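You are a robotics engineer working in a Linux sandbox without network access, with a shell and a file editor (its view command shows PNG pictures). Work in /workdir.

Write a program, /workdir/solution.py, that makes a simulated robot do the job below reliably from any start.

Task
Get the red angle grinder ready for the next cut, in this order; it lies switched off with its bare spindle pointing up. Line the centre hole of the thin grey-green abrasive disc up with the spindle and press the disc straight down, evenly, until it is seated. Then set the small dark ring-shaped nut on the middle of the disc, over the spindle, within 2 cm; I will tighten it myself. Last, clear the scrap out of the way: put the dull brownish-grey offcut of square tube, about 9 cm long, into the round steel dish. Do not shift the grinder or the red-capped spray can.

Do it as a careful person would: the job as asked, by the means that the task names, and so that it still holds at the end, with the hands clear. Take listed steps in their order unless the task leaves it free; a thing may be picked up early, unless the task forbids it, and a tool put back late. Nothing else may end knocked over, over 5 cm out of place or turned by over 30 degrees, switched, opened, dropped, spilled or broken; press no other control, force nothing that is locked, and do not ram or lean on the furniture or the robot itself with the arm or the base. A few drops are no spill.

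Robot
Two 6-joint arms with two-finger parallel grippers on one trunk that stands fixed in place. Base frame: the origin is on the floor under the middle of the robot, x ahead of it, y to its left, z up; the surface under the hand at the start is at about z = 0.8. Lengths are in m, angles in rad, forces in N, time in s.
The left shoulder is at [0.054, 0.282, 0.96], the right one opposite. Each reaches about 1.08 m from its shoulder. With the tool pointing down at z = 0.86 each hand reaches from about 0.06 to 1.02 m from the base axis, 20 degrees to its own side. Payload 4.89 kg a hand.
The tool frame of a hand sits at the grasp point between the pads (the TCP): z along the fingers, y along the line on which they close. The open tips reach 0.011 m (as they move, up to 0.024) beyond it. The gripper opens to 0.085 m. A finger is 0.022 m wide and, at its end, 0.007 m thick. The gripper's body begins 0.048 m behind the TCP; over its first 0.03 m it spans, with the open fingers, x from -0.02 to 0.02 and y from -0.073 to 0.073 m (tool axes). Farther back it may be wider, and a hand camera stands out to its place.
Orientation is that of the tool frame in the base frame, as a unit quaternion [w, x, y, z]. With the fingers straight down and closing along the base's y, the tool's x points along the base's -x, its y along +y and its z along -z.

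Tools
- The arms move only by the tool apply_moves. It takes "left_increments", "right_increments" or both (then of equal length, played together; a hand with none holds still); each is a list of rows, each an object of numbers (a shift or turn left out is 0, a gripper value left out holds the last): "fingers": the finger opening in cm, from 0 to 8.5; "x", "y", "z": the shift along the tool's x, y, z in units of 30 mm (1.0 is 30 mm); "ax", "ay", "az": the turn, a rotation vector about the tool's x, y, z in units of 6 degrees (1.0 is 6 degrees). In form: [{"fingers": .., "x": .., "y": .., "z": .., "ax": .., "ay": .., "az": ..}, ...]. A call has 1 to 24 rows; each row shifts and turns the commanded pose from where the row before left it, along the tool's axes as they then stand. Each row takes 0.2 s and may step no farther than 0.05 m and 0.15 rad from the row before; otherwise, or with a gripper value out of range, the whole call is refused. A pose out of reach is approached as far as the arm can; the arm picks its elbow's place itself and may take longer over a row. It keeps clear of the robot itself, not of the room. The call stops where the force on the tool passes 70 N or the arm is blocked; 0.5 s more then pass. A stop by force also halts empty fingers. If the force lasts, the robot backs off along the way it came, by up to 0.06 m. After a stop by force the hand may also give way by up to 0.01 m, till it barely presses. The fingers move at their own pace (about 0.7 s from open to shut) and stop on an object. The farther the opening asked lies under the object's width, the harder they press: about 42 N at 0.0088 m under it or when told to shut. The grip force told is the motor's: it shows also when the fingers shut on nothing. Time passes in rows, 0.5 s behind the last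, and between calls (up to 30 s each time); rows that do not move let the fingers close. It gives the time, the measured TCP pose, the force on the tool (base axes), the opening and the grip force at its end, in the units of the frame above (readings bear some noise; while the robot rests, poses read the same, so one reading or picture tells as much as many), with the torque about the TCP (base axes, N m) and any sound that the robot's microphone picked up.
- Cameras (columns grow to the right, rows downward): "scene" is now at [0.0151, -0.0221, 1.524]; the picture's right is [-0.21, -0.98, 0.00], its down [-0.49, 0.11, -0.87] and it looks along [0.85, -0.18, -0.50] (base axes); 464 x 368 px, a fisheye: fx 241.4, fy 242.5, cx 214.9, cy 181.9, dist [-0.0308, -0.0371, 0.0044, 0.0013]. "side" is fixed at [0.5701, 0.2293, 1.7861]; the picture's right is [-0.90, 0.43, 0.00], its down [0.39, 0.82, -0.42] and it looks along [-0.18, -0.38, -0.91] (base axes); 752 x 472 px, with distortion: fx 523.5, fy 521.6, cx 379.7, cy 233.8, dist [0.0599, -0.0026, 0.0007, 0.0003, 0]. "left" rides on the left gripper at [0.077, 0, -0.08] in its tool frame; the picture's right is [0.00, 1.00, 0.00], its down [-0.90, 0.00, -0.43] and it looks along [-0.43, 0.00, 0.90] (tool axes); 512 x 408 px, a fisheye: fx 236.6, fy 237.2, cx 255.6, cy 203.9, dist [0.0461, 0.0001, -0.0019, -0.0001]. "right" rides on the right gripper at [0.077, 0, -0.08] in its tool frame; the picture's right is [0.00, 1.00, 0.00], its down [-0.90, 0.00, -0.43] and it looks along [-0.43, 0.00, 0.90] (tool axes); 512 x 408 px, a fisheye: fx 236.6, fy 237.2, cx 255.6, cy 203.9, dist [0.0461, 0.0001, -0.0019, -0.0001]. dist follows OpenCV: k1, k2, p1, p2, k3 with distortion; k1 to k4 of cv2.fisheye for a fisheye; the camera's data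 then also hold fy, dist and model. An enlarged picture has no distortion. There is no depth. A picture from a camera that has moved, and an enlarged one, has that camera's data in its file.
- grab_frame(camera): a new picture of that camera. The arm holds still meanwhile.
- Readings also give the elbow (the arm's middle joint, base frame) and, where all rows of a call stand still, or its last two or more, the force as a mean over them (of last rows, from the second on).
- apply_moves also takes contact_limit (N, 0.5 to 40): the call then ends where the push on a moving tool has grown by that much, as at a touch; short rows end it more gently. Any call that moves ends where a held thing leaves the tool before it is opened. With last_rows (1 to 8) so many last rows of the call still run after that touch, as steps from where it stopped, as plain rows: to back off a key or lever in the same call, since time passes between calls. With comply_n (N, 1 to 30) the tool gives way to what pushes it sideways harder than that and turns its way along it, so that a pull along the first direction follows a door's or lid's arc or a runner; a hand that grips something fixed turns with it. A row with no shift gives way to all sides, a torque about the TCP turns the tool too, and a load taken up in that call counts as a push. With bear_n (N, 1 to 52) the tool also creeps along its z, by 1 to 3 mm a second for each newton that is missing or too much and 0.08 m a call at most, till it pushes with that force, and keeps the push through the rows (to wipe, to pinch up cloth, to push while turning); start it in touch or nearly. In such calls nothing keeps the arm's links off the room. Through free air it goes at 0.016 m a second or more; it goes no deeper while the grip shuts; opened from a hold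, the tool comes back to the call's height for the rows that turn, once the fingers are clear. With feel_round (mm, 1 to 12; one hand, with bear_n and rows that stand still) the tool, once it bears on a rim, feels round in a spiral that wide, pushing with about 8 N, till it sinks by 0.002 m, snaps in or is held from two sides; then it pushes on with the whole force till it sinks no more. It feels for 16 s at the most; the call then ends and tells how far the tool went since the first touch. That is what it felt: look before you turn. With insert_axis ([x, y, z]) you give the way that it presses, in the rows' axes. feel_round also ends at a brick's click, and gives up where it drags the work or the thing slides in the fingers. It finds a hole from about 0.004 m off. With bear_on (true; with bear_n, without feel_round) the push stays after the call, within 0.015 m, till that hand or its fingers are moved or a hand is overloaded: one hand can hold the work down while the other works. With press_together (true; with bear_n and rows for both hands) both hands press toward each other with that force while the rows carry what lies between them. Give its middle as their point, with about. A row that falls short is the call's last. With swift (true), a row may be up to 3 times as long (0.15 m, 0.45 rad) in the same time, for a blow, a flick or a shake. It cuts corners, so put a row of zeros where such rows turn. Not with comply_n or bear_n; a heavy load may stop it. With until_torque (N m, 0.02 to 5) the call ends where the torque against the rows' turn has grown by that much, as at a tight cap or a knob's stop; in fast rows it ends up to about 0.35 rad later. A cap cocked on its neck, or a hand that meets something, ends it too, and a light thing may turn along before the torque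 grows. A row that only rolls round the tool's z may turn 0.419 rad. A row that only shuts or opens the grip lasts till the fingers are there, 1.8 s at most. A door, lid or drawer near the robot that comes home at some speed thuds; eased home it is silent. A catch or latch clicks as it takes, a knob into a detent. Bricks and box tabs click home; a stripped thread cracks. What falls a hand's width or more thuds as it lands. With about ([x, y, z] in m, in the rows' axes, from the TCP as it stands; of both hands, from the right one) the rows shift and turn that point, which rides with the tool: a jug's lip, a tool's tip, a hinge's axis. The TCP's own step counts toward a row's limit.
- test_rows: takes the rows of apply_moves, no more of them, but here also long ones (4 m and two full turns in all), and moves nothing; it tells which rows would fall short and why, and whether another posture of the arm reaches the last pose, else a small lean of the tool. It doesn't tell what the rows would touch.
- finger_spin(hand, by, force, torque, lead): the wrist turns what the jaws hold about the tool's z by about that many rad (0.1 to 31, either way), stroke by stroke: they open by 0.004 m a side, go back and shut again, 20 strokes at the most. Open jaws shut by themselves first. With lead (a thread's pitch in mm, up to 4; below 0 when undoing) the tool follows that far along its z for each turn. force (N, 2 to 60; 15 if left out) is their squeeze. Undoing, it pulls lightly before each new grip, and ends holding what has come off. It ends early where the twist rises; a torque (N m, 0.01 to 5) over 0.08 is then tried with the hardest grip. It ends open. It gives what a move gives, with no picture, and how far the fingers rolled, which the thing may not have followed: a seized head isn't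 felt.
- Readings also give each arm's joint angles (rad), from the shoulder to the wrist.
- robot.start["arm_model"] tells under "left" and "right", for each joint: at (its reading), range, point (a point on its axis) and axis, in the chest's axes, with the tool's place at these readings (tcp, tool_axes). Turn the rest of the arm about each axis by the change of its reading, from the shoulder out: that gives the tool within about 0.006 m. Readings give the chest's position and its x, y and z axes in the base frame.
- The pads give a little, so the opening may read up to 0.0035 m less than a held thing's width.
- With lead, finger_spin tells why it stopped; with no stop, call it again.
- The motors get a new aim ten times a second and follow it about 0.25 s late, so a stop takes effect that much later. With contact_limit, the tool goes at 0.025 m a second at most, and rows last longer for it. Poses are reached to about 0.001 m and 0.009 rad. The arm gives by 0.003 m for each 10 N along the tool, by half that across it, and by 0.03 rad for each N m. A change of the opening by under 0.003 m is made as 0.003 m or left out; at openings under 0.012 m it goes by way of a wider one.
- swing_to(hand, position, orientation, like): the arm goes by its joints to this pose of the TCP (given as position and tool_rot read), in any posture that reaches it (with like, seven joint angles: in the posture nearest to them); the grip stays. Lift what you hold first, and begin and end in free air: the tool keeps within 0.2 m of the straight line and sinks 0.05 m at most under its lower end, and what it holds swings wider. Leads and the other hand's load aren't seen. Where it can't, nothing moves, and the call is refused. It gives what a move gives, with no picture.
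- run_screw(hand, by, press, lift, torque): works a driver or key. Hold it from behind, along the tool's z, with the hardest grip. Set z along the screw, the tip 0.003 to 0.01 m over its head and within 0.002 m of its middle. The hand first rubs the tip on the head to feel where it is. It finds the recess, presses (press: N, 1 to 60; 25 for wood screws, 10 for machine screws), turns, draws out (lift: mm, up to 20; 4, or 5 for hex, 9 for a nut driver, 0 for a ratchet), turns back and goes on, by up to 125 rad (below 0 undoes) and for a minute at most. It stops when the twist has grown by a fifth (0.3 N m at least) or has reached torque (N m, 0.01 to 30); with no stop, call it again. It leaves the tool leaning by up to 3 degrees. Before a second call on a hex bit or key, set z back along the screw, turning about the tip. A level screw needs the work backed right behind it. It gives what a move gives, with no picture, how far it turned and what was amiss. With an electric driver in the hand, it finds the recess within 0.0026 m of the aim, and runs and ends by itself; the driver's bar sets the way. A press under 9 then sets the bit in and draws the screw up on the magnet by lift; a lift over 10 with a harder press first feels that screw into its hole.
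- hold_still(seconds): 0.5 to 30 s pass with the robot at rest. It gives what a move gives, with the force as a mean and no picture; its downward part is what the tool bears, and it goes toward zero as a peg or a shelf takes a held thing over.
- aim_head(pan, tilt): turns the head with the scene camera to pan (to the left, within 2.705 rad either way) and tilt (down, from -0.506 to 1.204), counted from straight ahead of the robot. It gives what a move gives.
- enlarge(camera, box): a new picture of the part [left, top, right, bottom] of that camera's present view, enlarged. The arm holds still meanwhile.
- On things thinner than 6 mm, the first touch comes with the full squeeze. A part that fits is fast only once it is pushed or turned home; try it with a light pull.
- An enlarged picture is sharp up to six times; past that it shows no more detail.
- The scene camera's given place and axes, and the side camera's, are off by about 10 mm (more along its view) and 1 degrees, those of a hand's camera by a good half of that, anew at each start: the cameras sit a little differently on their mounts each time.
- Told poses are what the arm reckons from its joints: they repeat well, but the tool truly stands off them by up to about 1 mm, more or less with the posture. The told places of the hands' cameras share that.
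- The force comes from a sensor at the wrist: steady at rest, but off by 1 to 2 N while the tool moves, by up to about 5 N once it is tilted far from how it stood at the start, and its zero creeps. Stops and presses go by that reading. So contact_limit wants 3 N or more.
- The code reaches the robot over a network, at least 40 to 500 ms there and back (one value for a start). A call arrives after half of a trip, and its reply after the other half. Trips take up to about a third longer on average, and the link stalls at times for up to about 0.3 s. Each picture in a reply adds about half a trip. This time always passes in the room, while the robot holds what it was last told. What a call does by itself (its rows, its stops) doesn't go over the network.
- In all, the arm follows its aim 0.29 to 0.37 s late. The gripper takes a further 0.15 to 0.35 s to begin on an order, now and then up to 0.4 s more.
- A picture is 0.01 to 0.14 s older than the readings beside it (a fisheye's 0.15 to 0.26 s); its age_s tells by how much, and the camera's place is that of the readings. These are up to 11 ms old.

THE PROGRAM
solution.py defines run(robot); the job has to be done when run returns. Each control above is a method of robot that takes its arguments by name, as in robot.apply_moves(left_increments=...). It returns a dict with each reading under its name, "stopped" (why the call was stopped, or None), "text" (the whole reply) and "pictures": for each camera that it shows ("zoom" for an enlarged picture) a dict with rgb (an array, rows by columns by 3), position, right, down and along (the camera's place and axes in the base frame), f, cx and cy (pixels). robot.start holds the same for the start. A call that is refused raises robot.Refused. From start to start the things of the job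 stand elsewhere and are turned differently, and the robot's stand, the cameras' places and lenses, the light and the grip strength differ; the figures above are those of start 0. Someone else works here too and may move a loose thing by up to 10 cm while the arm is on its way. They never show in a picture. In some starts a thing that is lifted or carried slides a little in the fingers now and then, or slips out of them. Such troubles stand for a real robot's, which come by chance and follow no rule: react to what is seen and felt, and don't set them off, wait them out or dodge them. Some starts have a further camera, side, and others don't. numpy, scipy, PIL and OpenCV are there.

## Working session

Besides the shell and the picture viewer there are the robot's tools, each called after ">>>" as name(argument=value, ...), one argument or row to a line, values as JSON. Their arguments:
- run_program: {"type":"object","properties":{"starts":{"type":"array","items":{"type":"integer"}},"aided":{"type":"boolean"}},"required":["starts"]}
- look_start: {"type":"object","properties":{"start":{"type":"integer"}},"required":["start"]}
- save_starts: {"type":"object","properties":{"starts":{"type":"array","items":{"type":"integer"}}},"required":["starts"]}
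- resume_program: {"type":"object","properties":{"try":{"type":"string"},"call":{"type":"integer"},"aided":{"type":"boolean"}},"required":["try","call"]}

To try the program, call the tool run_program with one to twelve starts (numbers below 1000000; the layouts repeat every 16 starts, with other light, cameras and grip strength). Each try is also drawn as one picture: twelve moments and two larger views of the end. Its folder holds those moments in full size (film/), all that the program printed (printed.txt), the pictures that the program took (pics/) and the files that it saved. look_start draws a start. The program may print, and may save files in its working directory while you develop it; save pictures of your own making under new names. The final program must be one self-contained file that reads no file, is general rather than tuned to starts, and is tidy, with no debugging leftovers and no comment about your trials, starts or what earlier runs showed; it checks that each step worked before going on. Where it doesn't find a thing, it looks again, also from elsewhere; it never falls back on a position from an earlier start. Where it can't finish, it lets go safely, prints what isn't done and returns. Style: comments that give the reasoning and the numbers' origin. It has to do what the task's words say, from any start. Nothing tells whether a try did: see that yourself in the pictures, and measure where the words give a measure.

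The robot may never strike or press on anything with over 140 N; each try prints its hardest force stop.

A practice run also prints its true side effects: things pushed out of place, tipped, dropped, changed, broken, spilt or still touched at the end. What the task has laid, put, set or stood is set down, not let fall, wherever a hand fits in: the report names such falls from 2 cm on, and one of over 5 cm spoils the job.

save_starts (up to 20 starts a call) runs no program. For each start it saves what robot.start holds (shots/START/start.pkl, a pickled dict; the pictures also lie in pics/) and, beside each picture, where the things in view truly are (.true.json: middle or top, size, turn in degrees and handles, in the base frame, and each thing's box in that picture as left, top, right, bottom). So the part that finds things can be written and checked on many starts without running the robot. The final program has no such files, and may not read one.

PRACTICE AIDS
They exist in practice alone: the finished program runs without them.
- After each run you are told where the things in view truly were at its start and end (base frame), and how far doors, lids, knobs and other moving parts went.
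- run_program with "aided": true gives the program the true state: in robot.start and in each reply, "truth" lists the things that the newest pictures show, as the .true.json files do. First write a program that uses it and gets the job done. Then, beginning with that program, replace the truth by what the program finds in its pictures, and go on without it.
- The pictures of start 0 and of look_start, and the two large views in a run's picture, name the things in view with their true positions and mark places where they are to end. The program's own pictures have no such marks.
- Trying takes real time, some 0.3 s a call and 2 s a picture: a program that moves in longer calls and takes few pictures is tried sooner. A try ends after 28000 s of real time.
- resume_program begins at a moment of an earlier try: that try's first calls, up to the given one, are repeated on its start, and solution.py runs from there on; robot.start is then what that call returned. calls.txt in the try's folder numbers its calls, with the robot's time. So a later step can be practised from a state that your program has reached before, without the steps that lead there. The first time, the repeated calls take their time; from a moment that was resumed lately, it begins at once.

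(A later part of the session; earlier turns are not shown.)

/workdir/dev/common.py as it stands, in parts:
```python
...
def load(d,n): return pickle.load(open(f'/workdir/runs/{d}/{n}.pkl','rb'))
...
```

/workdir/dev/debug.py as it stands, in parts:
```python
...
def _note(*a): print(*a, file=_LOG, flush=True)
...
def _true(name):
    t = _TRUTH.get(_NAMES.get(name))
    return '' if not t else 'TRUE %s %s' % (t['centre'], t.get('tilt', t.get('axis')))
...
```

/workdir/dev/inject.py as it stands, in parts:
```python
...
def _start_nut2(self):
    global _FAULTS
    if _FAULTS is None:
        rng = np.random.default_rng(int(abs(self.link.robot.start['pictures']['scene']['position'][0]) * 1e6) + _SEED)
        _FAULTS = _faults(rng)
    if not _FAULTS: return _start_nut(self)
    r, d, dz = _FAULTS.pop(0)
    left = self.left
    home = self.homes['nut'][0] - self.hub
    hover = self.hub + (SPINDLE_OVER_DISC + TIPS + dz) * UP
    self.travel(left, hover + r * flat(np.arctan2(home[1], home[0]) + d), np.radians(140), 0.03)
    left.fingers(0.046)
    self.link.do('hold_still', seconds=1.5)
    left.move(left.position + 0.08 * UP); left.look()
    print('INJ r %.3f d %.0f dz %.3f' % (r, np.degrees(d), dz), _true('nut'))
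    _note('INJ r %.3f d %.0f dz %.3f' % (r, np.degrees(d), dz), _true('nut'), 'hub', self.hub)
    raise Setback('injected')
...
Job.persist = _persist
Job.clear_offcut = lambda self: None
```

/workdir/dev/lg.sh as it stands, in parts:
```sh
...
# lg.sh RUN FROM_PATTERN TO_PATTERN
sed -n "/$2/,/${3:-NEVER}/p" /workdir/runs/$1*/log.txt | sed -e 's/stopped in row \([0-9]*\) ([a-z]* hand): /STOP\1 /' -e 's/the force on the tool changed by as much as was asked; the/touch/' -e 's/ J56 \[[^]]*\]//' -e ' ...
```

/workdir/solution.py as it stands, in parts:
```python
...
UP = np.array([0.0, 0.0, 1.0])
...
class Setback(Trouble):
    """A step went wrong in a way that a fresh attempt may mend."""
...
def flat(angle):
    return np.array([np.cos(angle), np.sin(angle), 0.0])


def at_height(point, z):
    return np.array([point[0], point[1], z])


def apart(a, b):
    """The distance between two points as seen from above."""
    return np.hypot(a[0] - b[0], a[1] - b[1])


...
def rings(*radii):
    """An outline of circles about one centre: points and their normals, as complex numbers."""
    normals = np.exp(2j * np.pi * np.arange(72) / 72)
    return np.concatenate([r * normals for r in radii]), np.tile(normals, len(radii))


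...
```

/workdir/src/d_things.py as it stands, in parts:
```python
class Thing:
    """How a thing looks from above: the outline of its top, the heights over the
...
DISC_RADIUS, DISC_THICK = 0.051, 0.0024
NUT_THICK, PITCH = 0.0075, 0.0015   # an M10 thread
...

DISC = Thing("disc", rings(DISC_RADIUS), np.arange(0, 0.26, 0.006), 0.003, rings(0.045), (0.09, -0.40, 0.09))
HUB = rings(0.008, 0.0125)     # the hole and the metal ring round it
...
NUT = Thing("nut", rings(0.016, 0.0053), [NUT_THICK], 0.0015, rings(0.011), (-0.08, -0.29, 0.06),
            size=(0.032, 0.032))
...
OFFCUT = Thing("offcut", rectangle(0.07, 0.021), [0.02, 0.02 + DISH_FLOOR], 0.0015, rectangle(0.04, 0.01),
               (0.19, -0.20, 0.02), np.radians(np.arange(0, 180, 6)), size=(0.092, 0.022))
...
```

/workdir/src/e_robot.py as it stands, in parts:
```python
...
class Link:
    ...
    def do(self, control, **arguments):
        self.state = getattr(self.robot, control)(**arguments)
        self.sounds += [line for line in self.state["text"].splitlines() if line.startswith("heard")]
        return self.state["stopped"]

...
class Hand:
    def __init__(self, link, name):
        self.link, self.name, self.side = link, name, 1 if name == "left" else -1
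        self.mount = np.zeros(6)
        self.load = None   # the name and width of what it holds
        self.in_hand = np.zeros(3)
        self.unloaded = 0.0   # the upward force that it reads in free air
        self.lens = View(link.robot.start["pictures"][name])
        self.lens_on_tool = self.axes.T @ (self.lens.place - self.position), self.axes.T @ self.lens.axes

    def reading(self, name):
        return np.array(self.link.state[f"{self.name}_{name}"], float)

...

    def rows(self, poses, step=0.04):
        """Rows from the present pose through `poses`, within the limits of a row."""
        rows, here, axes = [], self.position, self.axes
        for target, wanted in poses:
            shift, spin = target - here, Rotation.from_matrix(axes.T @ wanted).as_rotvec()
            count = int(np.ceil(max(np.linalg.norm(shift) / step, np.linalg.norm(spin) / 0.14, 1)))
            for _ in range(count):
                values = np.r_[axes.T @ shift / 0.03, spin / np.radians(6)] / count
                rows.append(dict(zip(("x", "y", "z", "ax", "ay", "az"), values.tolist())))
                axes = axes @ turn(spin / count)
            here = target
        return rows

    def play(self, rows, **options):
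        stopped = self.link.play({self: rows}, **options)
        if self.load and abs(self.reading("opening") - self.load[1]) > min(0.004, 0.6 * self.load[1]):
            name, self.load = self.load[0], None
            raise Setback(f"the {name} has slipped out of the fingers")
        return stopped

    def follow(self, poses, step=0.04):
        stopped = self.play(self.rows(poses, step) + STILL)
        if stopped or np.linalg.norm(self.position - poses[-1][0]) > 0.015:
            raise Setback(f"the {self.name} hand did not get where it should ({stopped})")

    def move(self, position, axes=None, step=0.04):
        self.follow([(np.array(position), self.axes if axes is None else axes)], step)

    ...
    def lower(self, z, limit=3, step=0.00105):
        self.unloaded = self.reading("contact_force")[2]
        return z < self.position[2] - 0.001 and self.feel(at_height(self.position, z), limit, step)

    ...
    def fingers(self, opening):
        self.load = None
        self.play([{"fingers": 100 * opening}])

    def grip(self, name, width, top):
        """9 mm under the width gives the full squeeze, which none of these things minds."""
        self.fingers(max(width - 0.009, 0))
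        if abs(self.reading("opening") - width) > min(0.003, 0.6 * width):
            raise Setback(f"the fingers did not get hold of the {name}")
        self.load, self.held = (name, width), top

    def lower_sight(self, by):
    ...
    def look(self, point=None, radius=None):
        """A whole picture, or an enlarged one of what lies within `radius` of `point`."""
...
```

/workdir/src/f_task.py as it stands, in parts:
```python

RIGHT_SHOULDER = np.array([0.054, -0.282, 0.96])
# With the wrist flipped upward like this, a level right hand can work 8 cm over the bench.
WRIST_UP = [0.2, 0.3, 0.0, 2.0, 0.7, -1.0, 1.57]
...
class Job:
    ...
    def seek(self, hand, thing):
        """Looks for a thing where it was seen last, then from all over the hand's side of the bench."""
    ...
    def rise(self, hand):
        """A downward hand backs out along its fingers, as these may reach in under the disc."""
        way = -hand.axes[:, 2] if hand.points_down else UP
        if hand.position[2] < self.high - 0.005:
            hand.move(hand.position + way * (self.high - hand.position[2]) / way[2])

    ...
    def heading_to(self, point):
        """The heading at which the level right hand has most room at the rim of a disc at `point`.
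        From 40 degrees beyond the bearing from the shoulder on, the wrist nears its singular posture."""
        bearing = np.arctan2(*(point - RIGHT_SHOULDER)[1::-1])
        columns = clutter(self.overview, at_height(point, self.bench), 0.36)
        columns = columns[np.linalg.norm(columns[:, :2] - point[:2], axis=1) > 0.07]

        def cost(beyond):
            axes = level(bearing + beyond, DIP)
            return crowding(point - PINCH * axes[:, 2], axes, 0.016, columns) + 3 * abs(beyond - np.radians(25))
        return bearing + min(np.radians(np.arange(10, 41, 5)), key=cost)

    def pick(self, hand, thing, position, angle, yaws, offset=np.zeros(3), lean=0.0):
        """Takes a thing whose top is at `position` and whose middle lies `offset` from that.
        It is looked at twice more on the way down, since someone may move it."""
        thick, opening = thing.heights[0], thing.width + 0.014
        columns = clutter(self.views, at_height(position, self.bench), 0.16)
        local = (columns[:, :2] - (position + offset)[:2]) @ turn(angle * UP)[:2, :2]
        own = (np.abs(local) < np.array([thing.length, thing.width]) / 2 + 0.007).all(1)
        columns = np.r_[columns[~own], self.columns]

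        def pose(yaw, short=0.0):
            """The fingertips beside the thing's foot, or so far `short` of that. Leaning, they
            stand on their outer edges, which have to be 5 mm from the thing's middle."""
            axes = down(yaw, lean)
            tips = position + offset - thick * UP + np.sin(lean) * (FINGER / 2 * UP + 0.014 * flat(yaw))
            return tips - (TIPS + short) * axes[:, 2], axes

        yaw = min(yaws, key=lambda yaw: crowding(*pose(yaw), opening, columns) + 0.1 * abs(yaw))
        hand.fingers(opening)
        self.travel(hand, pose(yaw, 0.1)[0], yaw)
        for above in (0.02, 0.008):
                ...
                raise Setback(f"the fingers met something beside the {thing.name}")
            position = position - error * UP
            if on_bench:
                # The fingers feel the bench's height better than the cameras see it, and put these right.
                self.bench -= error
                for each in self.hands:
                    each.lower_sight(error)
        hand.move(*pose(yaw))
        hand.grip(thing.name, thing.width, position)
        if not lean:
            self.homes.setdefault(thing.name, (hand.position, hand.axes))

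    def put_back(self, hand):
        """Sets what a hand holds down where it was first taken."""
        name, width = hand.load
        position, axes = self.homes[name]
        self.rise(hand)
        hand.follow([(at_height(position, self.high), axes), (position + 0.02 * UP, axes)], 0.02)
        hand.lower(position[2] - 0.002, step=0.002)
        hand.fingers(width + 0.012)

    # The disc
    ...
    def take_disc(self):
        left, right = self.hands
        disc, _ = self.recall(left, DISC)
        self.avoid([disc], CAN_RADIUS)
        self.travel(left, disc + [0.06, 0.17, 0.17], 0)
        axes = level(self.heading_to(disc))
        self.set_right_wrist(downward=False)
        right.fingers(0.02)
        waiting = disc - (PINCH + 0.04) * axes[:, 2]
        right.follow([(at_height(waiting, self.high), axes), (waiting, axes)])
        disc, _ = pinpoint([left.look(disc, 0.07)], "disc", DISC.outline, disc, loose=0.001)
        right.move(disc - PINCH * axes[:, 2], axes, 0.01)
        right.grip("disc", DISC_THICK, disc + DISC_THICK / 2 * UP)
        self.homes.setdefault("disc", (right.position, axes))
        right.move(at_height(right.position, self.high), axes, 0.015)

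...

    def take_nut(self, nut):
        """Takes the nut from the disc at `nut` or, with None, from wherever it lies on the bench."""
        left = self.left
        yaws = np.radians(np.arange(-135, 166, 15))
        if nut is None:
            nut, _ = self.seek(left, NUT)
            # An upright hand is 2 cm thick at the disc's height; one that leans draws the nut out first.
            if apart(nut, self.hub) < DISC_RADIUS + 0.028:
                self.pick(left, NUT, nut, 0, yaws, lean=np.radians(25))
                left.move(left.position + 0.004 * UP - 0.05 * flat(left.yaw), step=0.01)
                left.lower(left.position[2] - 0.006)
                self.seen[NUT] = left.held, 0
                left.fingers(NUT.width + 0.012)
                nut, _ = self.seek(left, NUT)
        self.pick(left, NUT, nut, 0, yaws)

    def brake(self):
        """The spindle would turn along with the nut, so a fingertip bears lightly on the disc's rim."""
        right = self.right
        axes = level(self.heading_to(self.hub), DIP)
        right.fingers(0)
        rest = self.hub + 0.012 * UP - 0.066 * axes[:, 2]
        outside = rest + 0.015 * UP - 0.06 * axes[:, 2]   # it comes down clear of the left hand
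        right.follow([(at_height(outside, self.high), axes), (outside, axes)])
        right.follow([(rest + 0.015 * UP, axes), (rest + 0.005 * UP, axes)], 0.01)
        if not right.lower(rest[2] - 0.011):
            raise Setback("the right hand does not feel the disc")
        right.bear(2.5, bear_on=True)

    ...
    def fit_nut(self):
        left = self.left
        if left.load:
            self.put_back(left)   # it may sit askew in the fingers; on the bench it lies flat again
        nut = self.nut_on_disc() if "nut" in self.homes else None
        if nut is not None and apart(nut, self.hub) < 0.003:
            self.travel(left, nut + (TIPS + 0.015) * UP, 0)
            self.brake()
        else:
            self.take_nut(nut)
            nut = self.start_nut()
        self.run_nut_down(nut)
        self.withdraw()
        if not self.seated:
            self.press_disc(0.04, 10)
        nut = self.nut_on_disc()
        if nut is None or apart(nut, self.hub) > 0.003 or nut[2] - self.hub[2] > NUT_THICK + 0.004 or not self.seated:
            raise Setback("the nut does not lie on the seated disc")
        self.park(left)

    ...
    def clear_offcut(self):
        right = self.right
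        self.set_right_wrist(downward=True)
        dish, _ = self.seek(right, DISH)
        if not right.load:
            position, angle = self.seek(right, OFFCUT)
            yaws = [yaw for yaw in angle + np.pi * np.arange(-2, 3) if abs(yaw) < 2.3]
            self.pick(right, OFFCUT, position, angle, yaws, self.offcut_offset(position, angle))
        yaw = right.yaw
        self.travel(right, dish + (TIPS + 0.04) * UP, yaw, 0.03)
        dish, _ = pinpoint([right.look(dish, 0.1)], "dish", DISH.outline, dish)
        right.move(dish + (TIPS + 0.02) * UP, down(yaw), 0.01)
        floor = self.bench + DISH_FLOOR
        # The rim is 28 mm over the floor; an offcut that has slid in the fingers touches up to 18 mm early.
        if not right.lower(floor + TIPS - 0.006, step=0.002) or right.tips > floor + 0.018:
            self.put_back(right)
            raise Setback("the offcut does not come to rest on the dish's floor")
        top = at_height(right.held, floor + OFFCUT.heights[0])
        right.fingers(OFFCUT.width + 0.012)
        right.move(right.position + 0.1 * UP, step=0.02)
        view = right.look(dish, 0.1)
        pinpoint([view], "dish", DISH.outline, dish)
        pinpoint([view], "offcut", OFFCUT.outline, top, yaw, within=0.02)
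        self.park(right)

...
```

```bash
cd /workdir; python3 - <<'EOF'
def sub(path, old, new, count=1):
    s=open(path).read()
    assert s.count(old)>=1, (path, old)
    assert s.count(old)==1 or count!=1, (path, old, s.count(old))
    open(path,'w').write(s.replace(old,new))
e='src/e_robot.py'; f='src/f_task.py'; d='src/d_things.py'
sub(d,'''DISC = Thing("disc", rings(DISC_RADIUS), np.arange(0, 0.26, 0.006), 0.003, rings(0.045), (0.09, -0.40, 0.09))''',
'''DISC = Thing("disc", rings(DISC_RADIUS), np.arange(0, 0.26, 0.006), 0.003, rings(0.045), (0.09, -0.40, 0.09),
             size=(2 * DISC_RADIUS, DISC_THICK))''')
sub(e,'''        self.load = None   # the name and width of what it holds
''','''        self.shoulder = np.array([0.054, 0.282 * self.side, 0.96])
        self.load = None   # the thing that it holds
''')
sub(e,'''        if self.load and abs(self.reading("opening") - self.load[1]) > min(0.004, 0.6 * self.load[1]):
            name, self.load = self.load[0], None
''','''        if self.load and not self.holds(self.load):
            name, self.load = self.load.name, None
''')
sub(e,'''    def grip(self, name, width, top):
        """9 mm under the width gives the full squeeze, which none of these things minds."""
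        self.fingers(max(width - 0.009, 0))
        if abs(self.reading("opening") - width) > min(0.003, 0.6 * width):
            raise Setback(f"the fingers did not get hold of the {name}")
        self.load, self.held = (name, width), top
''','''    def holds(self, thing):
        return abs(self.reading("opening") - thing.width) < min(0.0035, 0.6 * thing.width)

    def grip(self, thing, top):
        """9 mm under the width gives the full squeeze, which none of these things minds."""
        self.fingers(max(thing.width - 0.009, 0))
        if not self.holds(thing):
            raise Setback(f"the fingers did not get hold of the {thing.name}")
        self.load, self.held = thing, top
''')
sub(e,'''    def rows(self, poses''','''    def bearing(self, point):
        """The direction from the shoulder to `point`; a downward hand with that yaw has its wrist at zero."""
        return np.arctan2(*(point - self.shoulder)[1::-1])

    def rows(self, poses''')
sub(f,'''RIGHT_SHOULDER = np.array([0.054, -0.282, 0.96])
''','')
sub(f,'''np.arctan2(*(point - RIGHT_SHOULDER)[1::-1])''','self.right.bearing(point)')
sub(f,'''        columns = np.r_[columns[~own], self.columns]
''','''        columns = np.r_[columns[~own], self.columns]
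        columns = columns[columns[:, 2] > position[2] - thick + 0.004]   # not what it lies on
        # The wrist turns 3.05 rad either way.
        yaws = [yaw for yaw in yaws if max(abs(yaw), abs(yaw - hand.bearing(position)) + 0.15) < 3.05]
''')
sub(f,'''        hand.grip(thing.name, thing.width, position)
        if not lean:
            self.homes.setdefault(thing.name, (hand.position, hand.axes))
''','''        hand.grip(thing, position)
        if not lean:
            self.homes.setdefault(thing, (hand.position, hand.axes))
''')
sub(f,'''        name, width = hand.load
        position, axes = self.homes[name]
        self.rise(hand)
        hand.follow([(at_height(position, self.high), axes), (position + 0.02 * UP, axes)], 0.02)
        hand.lower(position[2] - 0.002, step=0.002)
        hand.fingers(width + 0.012)
''','''        position, axes = self.homes[hand.load]
        self.rise(hand)
        hand.follow([(at_height(position, self.high), axes), (position + 0.02 * UP, axes)], 0.02)
        self.set_down(hand, position[2])

    def set_down(self, hand, z):
        """Lowers the hand till what it holds touches down, at `z` at the latest, and lets go."""
        hand.lower(z - 0.002, step=0.002)
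        self.seen[hand.load] = hand.held, hand.yaw
        hand.fingers(hand.load.width + 0.012)
''')
sub(f,'''right.grip("disc", DISC_THICK, disc''','''right.grip(DISC, disc''')
sub(f,'''self.homes.setdefault("disc",''','''self.homes.setdefault(DISC,''')
sub(f,'''if "nut" in self.homes else''','''if NUT in self.homes else''')
s=open(f).read()
a=s.index('    def take_nut(self'); b=s.index('    def brake(self')
s=s[:a]+'''    def take_nut(self, on_disc):
        """Takes the nut, level in the fingers: from its place `on_disc` or, with None, from the bench."""
        left = self.left
        yaws = np.radians(np.arange(-170, 171, 10))
        if on_disc is not None:
            self.pick(left, NUT, on_disc, 0, yaws)
            if on_disc[2] < self.hub[2] + NUT_THICK + 0.003:
                return
            self.put_back(left)   # it leant on the spindle; on the bench it lies flat again
        nut, _ = self.seek(left, NUT)
        # At the disc's height an upright hand needs 28 mm beside the rim; one that leans draws the nut out.
        if apart(nut, self.hub) < DISC_RADIUS + 0.028:
            self.pick(left, NUT, nut, 0, yaws, lean=np.radians(25))
            left.move(left.position + 0.004 * UP - 0.05 * flat(left.yaw), step=0.01)
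            self.set_down(left, left.position[2] - 0.004)
            nut, _ = self.seek(left, NUT)
        self.pick(left, NUT, nut, 0, yaws)

'''+s[b:]
open(f,'w').write(s)
sub(f,'''   # it may sit askew in the fingers; on the bench it lies flat again''','''   # it may have slid in the fingers''')
sub(f,'''            yaws = [yaw for yaw in angle + np.pi * np.arange(-2, 3) if abs(yaw) < 2.3]
''','''            yaws = angle + np.pi * np.arange(-2, 3)
''')
s=open('dev/inject.py').read()
s=s.replace("self.homes['nut']","self.homes[NUT]").replace("Job.clear_offcut = lambda self: None\n",'''_OFF = None
_travel = Job.travel
def _travel2(self, hand, target, yaw, step=0.04):
    global _OFF
    if hand.load is OFFCUT:
        if _OFF is None:
            _OFF = _off(np.random.default_rng(int(abs(self.link.robot.start['pictures']['scene']['position'][1]) * 1e6) + _SEED))
        if _OFF:
            r = _OFF.pop(0)
            way = at_height(self.homes[OFFCUT][0] - target, 0); way /= np.linalg.norm(way)
            _travel(self, hand, target + r * way, yaw, step)
            hand.fingers(0.04)
            self.link.do('hold_still', seconds=1.5)
            hand.move(hand.position + 0.12 * UP); hand.look()
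            print('INJ offcut r %.3f' % r, _true('offcut'), _true('dish'))
            _note('INJ offcut r %.3f' % r, _true('offcut'), _true('dish'))
            raise Setback('injected')
    return _travel(self, hand, target, yaw, step)
Job.travel = _travel2
''')
open('dev/inject.py','w').write(s)
EOF
cat > dev/f1.py <<'EOF'
_SEED = 1
def _faults(rng):
    return [(rng.uniform(0.05, 0.062), rng.uniform(-0.2, 0.2), 0.02), (rng.uniform(0.022, 0.045), rng.uniform(-3, 3), 0.02),
            (rng.uniform(0.003, 0.02), rng.uniform(-3, 3), 0.02)]
def _off(rng):
    return [rng.uniform(0.10, 0.14), rng.uniform(0.0, 0.04), rng.uniform(0.04, 0.10)]
EOF
cat src/*.py dev/debug.py dev/inject.py dev/f1.py > solution.py; python3 -c "import ast;ast.parse(open('solution.py').read())"
```

```text
(no output)
```

>>> run_program(
  starts=[0,5,8,10],
  aided=true,
)

```text
start 0: the program ran to its end; ended at 543 s after 325 calls; force stops 0; side effects: none; picture: runs/029_start0/film.png
truly, at the start (base frame, m): grinder spindle middle [0.492, 0.175, 0.875], turned to -0.0 degrees (shut 0.0, open 360.0); knurled flange nut middle [0.55, 0.04, 0.804], turned 90.0 degrees; spare abrasive disc middle [0.67, -0.1, 1.0], turned 90.0 degrees; dull tube offcut middle [0.4, -0.014, 0.81], turned 90.0 degrees; steel parts dish middle [0.371, -0.288, 0.821], turned -87.0 degrees; lid middle [0.67, -0.1, 0.973], turned 90.0 degrees; marked wedge middle [0.665, 0.319, 0.838], turned 152.0 degrees; spindle lock button middle [0.524, 0.173, 0.842], slid to -0.0 (shut 0.0, open 0.004); welded chair frame middle [0.726, 0.276, 0.813], turned 138.0 degrees; tape measure middle [0.521, -0.218, 0.818], turned 113.0 degrees; spray can middle [0.67, -0.1, 0.889], turned 90.0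 degrees; tape hook middle [0.568, -0.244, 0.818], slid to -0.0 (shut 0.0, open 1.0); grinder switch middle [0.394, 0.213, 0.83], slid to 0.0 (shut 0.0, open 0.013); angle grinder middle [0.371, 0.181, 0.834], turned -3.0 degrees; earth clamp middle [0.727, -0.385, 0.909], turned 96.0 degrees; earth clamp lever middle [0.733, -0.433, 0.926], turned to -0.3 degrees (shut -4.0, open 36.0)
truly, at the end (base frame, m): grinder spindle middle [0.491, 0.162, 0.875], turned to -259.8 degrees (shut 0.0, open 360.0); knurled flange nut middle [0.511, 0.164, 0.882], turned -18.0 degrees; spare abrasive disc middle [0.491, 0.162, 0.877], turned -147.0 degrees; dull tube offcut middle [0.4, -0.014, 0.81], turned 90.0 degrees; steel parts dish middle [0.371, -0.288, 0.821], turned -87.0 degrees; lid middle [0.67, -0.1, 0.973], turned 90.0 degrees; tape lock middle [0.529, -0.253, 0.818], slid to 0.0 (shut 0.0, open 0.012); tape hook middle [0.568, -0.244, 0.818], slid to -0.0 (shut 0.0, open 1.0); earth clamp middle [0.727, -0.385, 0.909], turned 96.0 degrees; tape measure middle [0.521, -0.218, 0.818], turned 113.0 degrees; spindle lock button middle [0.521, 0.154, 0.842], slid to -0.0 (shut 0.0, open 0.004); marked wedge middle [0.665, 0.319, 0.838], turned 152.0 degrees; earth clamp lever middle [0.733, -0.433, 0.926], turned to -0.3 degrees (shut -4.0, open 36.0); grinder switch middle [0.403, 0.22, 0.832], slid to -0.0 (shut 0.0, open 0.013); angle grinder middle [0.373, 0.193, 0.834], turned -15.0 degrees; spray can middle [0.67, -0.1, 0.889], turned 90.0 degrees
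truly, parts that move: grinder spindle turns from 0 (shut) to 360 (open) degrees: -0 at the start, -265.5 to 0.1 on the way, -259.8 at the end; spindle lock button slides from 0 (shut) to 4 (open) mm: -0 at the start, -0 to -0 on the way, -0 at the end; tape hook slides from 0 (shut) to 1000 (open) mm: -0 at the start, -0 to -0 on the way, -0 at the end; grinder switch slides from 0 (shut) to 13 (open) mm: 0 at the start, 0 to 0 on the way, -0 at the end; earth clamp lever turns from -4 (shut) to 36 (open) degrees: -0.3 at the start, -0.3 to -0.3 on the way, -0.3 at the end; tape lock slides from 0 (shut) to 12 (open) mm: 0 at the start, 0 to 0 on the way, 0 at the end; mains switch turns from 0 (shut) to 90 (open) degrees: 90 at the start, 90 to 90 on the way, 90 at the end; long tube tail turns from -30 (shut) to 90 (open) degrees: -0 at the start, -0 to -0 on the way, -0 at the end
INJ r 0.051 d -0 dz 0.020 TRUE [0.522, 0.103, 0.804] 180
INJ r 0.045 d -161 dz 0.020 TRUE [0.465, 0.208, 0.881] 179
INJ r 0.018 d 64 dz 0.020 TRUE [0.485, 0.183, 0.89] 147
Trying again: the left hand did not get where it should (None).
Trying again: the disc is not where it was.
Trying again: the disc is not where it was.
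Trying again: the disc is not where it was.
Trying again: the disc is not where it was.
Trying again: the disc is not where it was.
Trying again: the disc is not where it was.
Trying again: the disc is not where it was.
Trying again: the disc is not where it was.
Trying again: the disc is not where it was.
Trying again: the disc is not where it was.
Giving up: it went wrong time after time. Not done: setting the nut on the disc, putting the offcut into the dish.

start 5: the program ran to its end; ended at 335 s after 172 calls; force stops 0; side effects: disc nut was dropped, not set down; knurled flange nut was let fall 5 cm into its place; picture: runs/029_start5/film.png
truly, at the start (base frame, m): grinder spindle middle [0.542, 0.176, 0.875], turned to -0.0 degrees (shut 0.0, open 360.0); knurled flange nut middle [0.6, 0.04, 0.804], turned 90.0 degrees; spare abrasive disc middle [0.72, -0.1, 1.0], turned 90.0 degrees; dull tube offcut middle [0.45, -0.014, 0.81], turned 90.0 degrees; steel parts dish middle [0.43, -0.2, 0.821], turned 90.0 degrees; spindle lock button middle [0.574, 0.173, 0.842], slid to -0.0 (shut 0.0, open 0.004); grinder switch middle [0.444, 0.214, 0.83], slid to 0.0 (shut 0.0, open 0.013); angle grinder middle [0.421, 0.181, 0.834], turned -3.0 degrees; lid middle [0.72, -0.1, 0.973], turned 90.0 degrees; marked wedge middle [0.715, 0.32, 0.838], turned 152.0 degrees; tape measure middle [0.571, -0.218, 0.818], turned 113.0 degrees
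truly, at the end (base frame, m): grinder spindle middle [0.542, 0.176, 0.875], turned to -1.2 degrees (shut 0.0, open 360.0); knurled flange nut middle [0.62, 0.111, 0.804], turned 44.0 degrees; spare abrasive disc middle [0.542, 0.176, 0.877], turned 132.0 degrees; dull tube offcut middle [0.45, -0.014, 0.81], turned 90.0 degrees; steel parts dish middle [0.43, -0.2, 0.821], turned 90.0 degrees; lid middle [0.72, -0.1, 0.973], turned 90.0 degrees; spray can middle [0.72, -0.1, 0.889], turned 90.0 degrees; spindle lock button middle [0.574, 0.173, 0.842], slid to -0.0 (shut 0.0, open 0.004); tape lock middle [0.579, -0.252, 0.818], slid to 0.0 (shut 0.0, open 0.012); tape measure middle [0.571, -0.218, 0.818], turned 113.0 degrees; tape hook middle [0.618, -0.244, 0.818], slid to -0.0 (shut 0.0, open 1.0); wrist strap middle [0.544, -0.105, 0.803]; welded chair frame middle [0.776, 0.276, 0.813], turned 138.0 degrees; earth clamp middle [0.778, -0.385, 0.909], turned 96.0 degrees; marked wedge middle [0.715, 0.32, 0.838], turned 152.0 degrees; earth clamp lever middle [0.783, -0.432, 0.926], turned to -0.3 degrees (shut -4.0, open 36.0)
truly, parts that move: grinder spindle turns from 0 (shut) to 360 (open) degrees: -0 at the start, -1.2 to -0 on the way, -1.2 at the end; spindle lock button slides from 0 (shut) to 4 (open) mm: -0 at the start, -0 to -0 on the way, -0 at the end; grinder switch slides from 0 (shut) to 13 (open) mm: 0 at the start, 0 to 0 on the way, -0 at the end; earth clamp lever turns from -4 (shut) to 36 (open) degrees: -0.3 at the start, -0.3 to -0.3 on the way, -0.3 at the end; tape hook slides from 0 (shut) to 1000 (open) mm: -0 at the start, -0 to -0 on the way, -0 at the end; tape lock slides from 0 (shut) to 12 (open) mm: 0 at the start, 0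 to 0 on the way, 0 at the end; mains switch turns from 0 (shut) to 90 (open) degrees: 90 at the start, 90 to 90 on the way, 90 at the end; long tube tail turns from -30 (shut) to 90 (open) degrees: -0 at the start, -0 to -0 on the way, -0 at the end
INJ r 0.058 d 5 dz 0.020 TRUE [0.533, 0.127, 0.804] 180
INJ r 0.043 d 14 dz 0.020 TRUE [0.582, 0.144, 0.804] 0
Trying again: the left hand did not get where it should (None).
Giving up: the left hand did not get where it should (None). Not done: setting the nut on the disc, putting the offcut into the dish.
Trying again: the left hand did not get where it should (None).
The hands could not be taken clear: the left hand did not get where it should (None).

start 8: the program ran to its end; ended at 1109 s after 614 calls; force stops 0; side effects: disc nut was dropped, not set down; offcut far was dropped, not set down; knurled flange nut was let fall 7 cm into its place; dull tube offcut was let fall 6 cm into its place; picture: runs/029_start8/film.png
truly, at the start (base frame, m): grinder spindle middle [0.542, 0.176, 0.875], turned to -0.0 degrees (shut 0.0, open 360.0); knurled flange nut middle [0.6, 0.04, 0.804], turned 90.0 degrees; spare abrasive disc middle [0.72, -0.1, 1.0], turned 90.0 degrees; dull tube offcut middle [0.45, -0.014, 0.81], turned 90.0 degrees; steel parts dish middle [0.43, -0.2, 0.821], turned 90.0 degrees; spindle lock button middle [0.574, 0.173, 0.842], slid to -0.0 (shut 0.0, open 0.004); grinder switch middle [0.444, 0.214, 0.83], slid to 0.0 (shut 0.0, open 0.013); angle grinder middle [0.421, 0.181, 0.834], turned -3.0 degrees; lid middle [0.72, -0.1, 0.973], turned 90.0 degrees; marked wedge middle [0.715, 0.32, 0.838], turned 152.0 degrees; tape measure middle [0.571, -0.218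, 0.818], turned 113.0 degrees
truly, at the end (base frame, m): grinder spindle middle [0.542, 0.174, 0.875], turned to -67.5 degrees (shut 0.0, open 360.0); knurled flange nut middle [0.542, 0.173, 0.882], turned -114.0 degrees; spare abrasive disc middle [0.542, 0.174, 0.877], turned 66.0 degrees; dull tube offcut middle [0.44, -0.197, 0.825], turned 32.0 degrees; steel parts dish middle [0.43, -0.2, 0.821], turned 90.0 degrees; spindle lock button middle [0.574, 0.174, 0.842], slid to -0.0 (shut 0.0, open 0.004); grinder switch middle [0.443, 0.212, 0.832], slid to -0.0 (shut 0.0, open 0.013); tape lock middle [0.579, -0.252, 0.818], slid to 0.0 (shut 0.0, open 0.012); tape measure middle [0.571, -0.218, 0.818], turned 113.0 degrees; lid middle [0.72, -0.1, 0.973], turned 90.0 degrees; angle grinder middle [0.421, 0.179, 0.834], turned -2.0 degrees; marked wedge middle [0.715, 0.32, 0.838], turned 152.0 degrees; earth clamp middle [0.778, -0.385, 0.909], turned 96.0 degrees; earth clamp lever middle [0.783, -0.432, 0.926], turned to -0.3 degrees (shut -4.0, open 36.0); combination square middle [0.466, -0.46, 0.809], turned 164.0 degrees; rule lock nut middle [0.474, -0.487, 0.812], turned to 0.0 degrees (shut 0.0, open 120.0)
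truly, parts that move: grinder spindle turns from 0 (shut) to 360 (open) degrees: -0 at the start, -67.5 to 0.2 on the way, -67.5 at the end; spindle lock button slides from 0 (shut) to 4 (open) mm: -0 at the start, -0 to -0 on the way, -0 at the end; grinder switch slides from 0 (shut) to 13 (open) mm: 0 at the start, 0 to 0 on the way, -0 at the end; earth clamp lever turns from -4 (shut) to 36 (open) degrees: -0.3 at the start, -0.3 to -0.3 on the way, -0.3 at the end; tape hook slides from 0 (shut) to 1000 (open) mm: -0 at the start, -0 to -0 on the way, -0 at the end; tape lock slides from 0 (shut) to 12 (open) mm: 0 at the start, 0 to 0 on the way, 0 at the end; mains switch turns from 0 (shut) to 90 (open) degrees: 90 at the start, 90 to 90 on the way, 90 at the end; long tube tail turns from -30 (shut) to 90 (open) degrees: -0 at the start, -0 to -0 on the way, -0 at the end
INJ r 0.055 d -7 dz 0.020 TRUE [0.534, 0.129, 0.804] 180
INJ r 0.028 d -30 dz 0.020 TRUE [0.539, 0.145, 0.881] 178
INJ r 0.012 d 30 dz 0.020 TRUE [0.552, 0.167, 0.889] 148
Trying again: the nut is not where it was.
INJ offcut r 0.106 TRUE [0.368, -0.072, 0.81] 0 TRUE [0.43, -0.2, 0.821] 0
INJ offcut r 0.023 TRUE [0.423, -0.204, 0.824] 0 TRUE [0.43, -0.2, 0.821] 0
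INJ offcut r 0.070 TRUE [0.44, -0.197, 0.825] 90 TRUE [0.43, -0.2, 0.821] 0
Trying again: the fingers met something beside the offcut.
Trying again: the fingers met something beside the offcut.
Trying again: the fingers met something beside the offcut.
Trying again: the fingers met something beside the offcut.
Trying again: the fingers met something beside the offcut.
Trying again: the fingers met something beside the offcut.
Trying again: the fingers met something beside the offcut.
Trying again: the fingers met something beside the offcut.
Trying again: the fingers met something beside the offcut.
Trying again: the fingers met something beside the offcut.
Trying again: the fingers met something beside the offcut.
Giving up: it went wrong time after time. Not done: putting the offcut into the dish.

start 10: the program ran to its end; ended at 678 s after 372 calls; force stops 0; side effects: none; picture: runs/029_start10/film.png
truly, at the start (base frame, m): grinder spindle middle [0.443, 0.176, 0.874], turned to -0.0 degrees (shut 0.0, open 360.0); knurled flange nut middle [0.5, 0.04, 0.804], turned 90.0 degrees; spare abrasive disc middle [0.62, -0.1, 1.0], turned 90.0 degrees; dull tube offcut middle [0.35, -0.014, 0.81], turned 90.0 degrees; steel parts dish middle [0.33, -0.2, 0.821], turned 90.0 degrees; lid middle [0.62, -0.1, 0.973], turned 90.0 degrees; earth clamp middle [0.677, -0.385, 0.909], turned 96.0 degrees; earth clamp lever middle [0.682, -0.433, 0.926], turned to -0.3 degrees (shut -4.0, open 36.0); spray can middle [0.62, -0.1, 0.889], turned 90.0 degrees; tape lock middle [0.479, -0.253, 0.818], slid to 0.0 (shut 0.0, open 0.012); tape measure middle [0.471, -0.218, 0.818], turned 113.0 degrees; spindle lock button middle [0.474, 0.173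, 0.842], slid to -0.0 (shut 0.0, open 0.004); marked wedge middle [0.615, 0.319, 0.838], turned 152.0 degrees; rusty angle iron middle [0.702, -0.475, 0.825], turned -174.0 degrees; wrist strap middle [0.444, -0.106, 0.803]; angle grinder middle [0.321, 0.181, 0.835], turned -3.0 degrees
truly, at the end (base frame, m): grinder spindle middle [0.444, 0.174, 0.875], turned to -112.0 degrees (shut 0.0, open 360.0); knurled flange nut middle [0.444, 0.173, 0.882], turned -40.0 degrees; spare abrasive disc middle [0.444, 0.173, 0.877], turned 14.0 degrees; dull tube offcut middle [0.329, -0.201, 0.824], turned 173.0 degrees; steel parts dish middle [0.33, -0.2, 0.821], turned 90.0 degrees; lid middle [0.62, -0.1, 0.973], turned 90.0 degrees; earth clamp middle [0.675, -0.385, 0.903], turned 96.0 degrees; earth clamp lever middle [0.68, -0.433, 0.92], turned to -0.3 degrees (shut -4.0, open 36.0); marked wedge middle [0.615, 0.319, 0.838], turned 152.0 degrees; tape lock middle [0.479, -0.253, 0.818], slid to 0.0 (shut 0.0, open 0.012); spindle lock button middle [0.476, 0.173, 0.842], slid to -0.0 (shut 0.0, open 0.004); tape measure middle [0.471, -0.218, 0.818], turned 113.0 degrees; spray can middle [0.62, -0.1, 0.889], turned 90.0 degrees; grinder switch middle [0.346, 0.213, 0.832], slid to 0.0 (shut 0.0, open 0.013); angle grinder middle [0.323, 0.181, 0.834], turned -3.0 degrees; welded chair frame middle [0.676, 0.276, 0.813], turned 138.0 degrees
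truly, parts that move: grinder spindle turns from 0 (shut) to 360 (open) degrees: -0 at the start, -112.4 to 0.2 on the way, -112 at the end; earth clamp lever turns from -4 (shut) to 36 (open) degrees: -0.3 at the start, -0.3 to -0.3 on the way, -0.3 at the end; tape lock slides from 0 (shut) to 12 (open) mm: 0 at the start, 0 to 0 on the way, 0 at the end; spindle lock button slides from 0 (shut) to 4 (open) mm: -0 at the start, -0 to -0 on the way, -0 at the end; grinder switch slides from 0 (shut) to 13 (open) mm: 0 at the start, 0 to 0 on the way, 0 at the end; tape hook slides from 0 (shut) to 1000 (open) mm: -0 at the start, -0 to -0 on the way, -0 at the end; mains switch turns from 0 (shut) to 90 (open) degrees: 90 at the start, 90 to 90 on the way, 90 at the end; long tube tail turns from -30 (shut) to 90 (open) degrees: -0 at the start, -0 to -0 on the way, -0 at the end
INJ r 0.053 d 5 dz 0.020 TRUE [0.483, 0.103, 0.804] 180
INJ r 0.023 d -49 dz 0.020 TRUE [0.437, 0.151, 0.881] 178
INJ r 0.005 d 78 dz 0.020 TRUE [0.486, 0.187, 0.881] 1
INJ offcut r 0.118 TRUE [0.357, -0.041, 0.81] 0 TRUE [0.33, -0.2, 0.821] 0
INJ offcut r 0.008 TRUE [0.331, -0.193, 0.824] 0 TRUE [0.33, -0.2, 0.821] 0
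INJ offcut r 0.055 TRUE [0.336, -0.203, 0.824] 180 TRUE [0.33, -0.2, 0.821] 0
The disc is seated, the nut lies loose on it, and the offcut is in the dish.
```

```bash
cd /workdir; f(){ sed -n "/$2/,/${3:-NEVER}/p" runs/$1/log.txt | sed -e 's/stopped in row \([0-9]*\) ([a-z]* hand): /STOP\1 /' -e 's/the force on the tool changed by as much as was asked; the/touch/' -e 's/, / /g' -e 's/  */ /g' -e 's/guess \[[^]]*\] //' | cut -c1-150; }; f 029_start0 'INJ r 0.018' | grep -v -e withdraw -e 'rise:' | head -34; echo; f 029_start5 'INJ r 0.043' | tail -32
```

```text
INJ r 0.018 d 64 dz 0.020 TRUE [0.485 0.183 0.89] 147 hub [0.4933 0.1764 0.8779]
!! TROUBLE _start_nut2:1154 injected
#162 286.4 travel:685 L n22 [0.5197 0.2996 1.1145] F [-0.5 0.0 0.2] op 0.0456 J56 [1.569 -0.026] 
#163 287.8 park:693 R n3 [0.52 -0.3001 1.115] F [3.9 1.6 1.2] op 0.0161 J56 [-0.353 1.574] 
#164 290.3 travel:685 L n9 [0.5704 0.2466 0.9783] F [-0.3 0.0 0.8] op 0.0456 J56 [1.569 0.072] 
#166 292.7 travel:685 L n8 [0.5704 0.107 0.9791] F [-0.8 0.9 0.5] op 0.0456 J56 [1.573 0.33] 
#168 294.8 travel:685 L n6 [0.5706 0.1769 0.9787] F [-0.7 0.6 0.4] op 0.0456 J56 [1.573 0.202] 
 PIN nut_on_disc:869 disc [50 51 52] -> [0.4934 0.1764 0.8779] 0 [0.81] 0.8 TRUE [0.492 0.175 0.877] 1
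 NOD [0.486 0.1829 0.8853] hub [0.4934 0.1764 0.8779] [0.41 0.16 0.13] TRUE [0.485 0.183 0.89] 147
#170 296.3 pick:737 L n1 [0.5706 0.1768 0.9786] F [-0.5 0.4 0.2] op 0.0456 J56 [1.573 0.202] 
#171 299.0 travel:685 L n10 [0.4859 0.1826 1.0024] F [-0.1 -0.1 0.2] op 0.0456 J56 [1.571 -0.461] 
 PIN pick:741 nut [53] -> [0.4876 0.1828 0.8853] -8 [0.41] 0.67 TRUE [0.485 0.183 0.89] 147
#173 301.2 pick:742 L n6 [0.4871 0.1825 0.9294] F [-0.4 0.4 0.9] op 0.0456 J56 [1.571 -0.469] 
 PIN pick:741 nut [54] -> [0.4885 0.182 0.8853] -6 [0.33] 0.52 TRUE [0.485 0.183 0.89] 147
#175 302.7 pick:742 L n3 [0.4885 0.1823 0.9176] F [-0.8 -0.1 0.4] op 0.0456 J56 [1.571 -0.469] 
#176 306.6 pick:744 L n16 [0.489 0.1819 0.9014] F [-0.5 0.4 0.7] op 0.0456 J56 [1.571 -0.469] {'contact_limit': 3} 
#177 307.9 pick:756 L n3 [0.489 0.182 0.9014] F [-0.6 0.3 0.6] op 0.0456 J56 [1.571 -0.469] 
#178 309.5 pick:757 L n1 [0.4879 0.1822 0.9016] F [-0.5 0.6 1.6] op 0.0319 J56 [1.571 -0.469] 
#179 315.0 travel:685 L n24 [0.4726 0.1947 0.9322] F [-0.3 0.4 0.2] op 0.0319 J56 [1.566 2.393] 
#180 316.7 travel:685 L n5 [0.4707 0.1958 0.9324] F [-0.5 0.3 -0.1] op 0.0319 J56 [1.566 2.653] 
#181 318.1 brake:896 R n1 [0.5201 -0.2997 1.1147] F [4.1 1.8 1.0] op 0.0 J56 [-0.354 1.564] 
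#182 322.1 brake:899 R n16 [0.4631 0.0543 0.9119] F [4.9 2.5 0.3] op 0.0 J56 [-0.52 1.477] 
#183 325.0 brake:900 R n11 [0.478 0.1123 0.8977] F [4.9 2.2 0.6] op 0.0 J56 [-0.637 1.504] 
#184 327.4 brake:901 R n15 [0.4782 0.1122 0.8909] F [4.8 2.4 1.0] op 0.0 J56 [-0.635 1.504] {'contact_limit': 3} STOP9 touch 
#185 329.0 brake:903 R n4 [0.4775 0.1113 0.8901] F [4.2 0.8 3.2] op 0.0 J56 [-0.635 1.504] {'bear_n': 3.1 'bear_on': 1} RF 3.2 0.8901
#186 330.5 start_nut:916 L n4 [0.4573 0.1803 0.9322] F [-0.9 0.9 -0.3] op 0.0319 J56 [1.574 2.698] 
#188 332.4 start_nut:916 L n5 [0.4833 0.2112 0.9331] F [-0.5 0.3 -0.4] op 0.0319 J56 [1.569 2.609] 
 PIN start_nut:918 disc [55 56] -> [0.4916 0.1753 0.8779] 4 [0.66] 0.69 TRUE [0.492 0.175 0.877] 1
#190 334.7 start_nut:920 L n7 [0.4925 0.1747 0.9163] F [-0.9 0.6 0.7] op 0.0319 J56 [1.569 2.69] 
 PIN start_nut:923 nut [57] -> [0.4903 0.1753 0.8999] -6 [0.23] 0.48 TRUE [0.495 0.172 0.904] 147
#192 336.4 start_nut:924 L n4 [0.4933 0.175 0.9158] F [-0.6 0.5 0.6] op 0.0319 J56 [1.571 2.681] 
#193 338.0 start_nut:924 L n4 [0.4942 0.1747 0.9158] F [-0.3 0.6 0.1] op 0.0319 J56 [1.571 2.69] 
#194 340.3 start_nut:925 L n8 [0.4943 0.1742 0.9081] F [-0.2 0.0 0.7] op 0.0319 J56 [1.571 2.69] {'contact_limit': 3} 
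#195 344.7 start_nut:926 L n18 [0.4945 0.1747 0.9031] F [0.6 -0.1 2.4] op 0.0319 J56 [1.576 -2.44] {'bear_n': 3.1} RF 3.9 0.8892

#144 288.9 travel:685 L n6 [0.6199 0.1768 0.9793] F [-0.2 -0.2 0.7] op 0.0464 J56 [1.571 0.19] 
 PIN nut_on_disc:869 disc [44 45 46] -> [0.5431 0.1765 0.8778] 0 [0.78] 0.54 TRUE [0.542 0.176 0.877] 1
 NOD None hub [0.5431 0.1765 0.8778] [0.2 0.16 0.13] TRUE [0.582 0.144 0.804] 0
#146 291.5 rise:675 L n5 [0.6201 0.1765 1.0858] F [-0.1 -0.4 0.3] op 0.0464 J56 [1.571 0.19] 
#147 293.2 seek:644 L n4 [0.5631 0.1374 1.0989] F [0.0 -0.2 0.8] op 0.0464 J56 [1.571 0.279] 
#149 295.5 seek:644 L n5 [0.6528 0.0768 1.0995] F [-0.2 -0.2 0.5] op 0.0464 J56 [1.573 0.321] 
#151 297.8 seek:644 L n5 [0.5636 0.0179 1.1004] F [0.1 -0.4 0.7] op 0.0464 J56 [1.571 0.468] 
 FIND nut [47 48 49] -> [0.5825 0.1431 0.8071] 0 [0.47 0.27 0.25] 0.38 TRUE [0.582 0.144 0.804] 0
#153 299.7 pick:737 L n1 [0.5637 0.0179 1.1004] F [0.1 -0.5 0.6] op 0.0464 J56 [1.571 0.468] 
#154 305.4 travel:685 L n24 [0.6167 0.1133 0.9162] F [0.1 -0.1 0.9] op 0.0464 J56 [1.571 2.738] 
#155 306.8 travel:685 L n2 [0.6165 0.1134 0.9161] F [0.2 -0.5 1.0] op 0.0464 J56 [1.571 2.738] 
 PIN pick:741 nut [50] -> [0.5806 0.1441 0.8071] 7 [0.64] 0.97 TRUE [0.582 0.144 0.804] 0
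#157 309.3 pick:742 L n6 [0.5929 0.1335 0.8514] F [1.3 -1.4 2.4] op 0.0464 J56 [1.724 2.805] 
 PIN pick:741 nut [51] -> [0.5797 0.1449 0.8071] 16 [0.49] 0.9 TRUE [0.582 0.144 0.804] 0
#159 311.3 pick:742 L n3 [0.5879 0.1385 0.8395] F [1.0 -1.3 2.4] op 0.0464 J56 [1.726 2.801] 
#160 316.1 pick:744 L n22 [0.5828 0.1431 0.824] F [1.5 -1.6 2.7] op 0.0464 J56 [1.726 2.798] {'contact_limit': 3} STOP21 touch 
#161 317.6 pick:756 L n3 [0.5827 0.1418 0.8257] F [1.4 -1.3 2.2] op 0.0464 J56 [1.726 2.798] 
#162 319.9 pick:757 L n1 [0.5828 0.1418 0.8257] F [1.4 -1.2 2.2] op 0.0316 J56 [1.724 2.803] 
#163 322.4 take_nut:887 L n8 [0.6214 0.1099 0.8297] F [1.2 -1.0 1.6] op 0.0316 J56 [1.714 2.827] 
#164 324.3 set_down:770 L n4 [0.6214 0.1097 0.8259] F [1.3 -0.7 2.8] op 0.0316 J56 [1.714 2.827] {'contact_limit': 3} STOP4 touch c 
#165 325.8 set_down:772 L n1 [0.6214 0.1098 0.8259] F [1.0 -0.7 2.0] op 0.0443 J56 [1.714 2.827] 
#166 328.2 rise:675 L n10 [0.7002 0.044 1.0453] F [1.0 -1.2 1.7] op 0.0443 J56 [1.696 2.864] 
!! TROUBLE rise:675 the left hand did not get where it should (None)
#167 329.4 withdraw:1016 L n1 [0.6995 0.0447 1.0448] F [1.1 -1.4 1.9] op 0.0443 J56 [1.698 2.864] 
#168 330.6 rise:675 L n4 [0.6991 0.0447 1.0465] F [0.8 -1.5 1.9] op 0.0443 J56 [1.698 2.864] 
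!! TROUBLE rise:675 the left hand did not get where it should (None)
#169 331.8 withdraw:1016 L n1 [0.6992 0.0447 1.0465] F [0.9 -1.4 2.1] op 0.0443 J56 [1.698 2.864] 
#170 332.9 rise:675 L n4 [0.6991 0.044 1.0485] F [1.4 -0.9 2.0] op 0.0443 J56 [1.696 2.866] 
!! TROUBLE rise:675 the left hand did not get where it should (None)
#171 334.1 withdraw:1016 L n1 [0.6993 0.044 1.0484] F [1.3 -0.9 2.0] op 0.0443 J56 [1.696 2.866] 
#172 335.3 rise:675 L n4 [0.6993 0.0438 1.0503] F [1.3 -1.2 2.0] op 0.0443 J56 [1.696 2.864] 
!! TROUBLE rise:675 the left hand did not get where it should (None)
```

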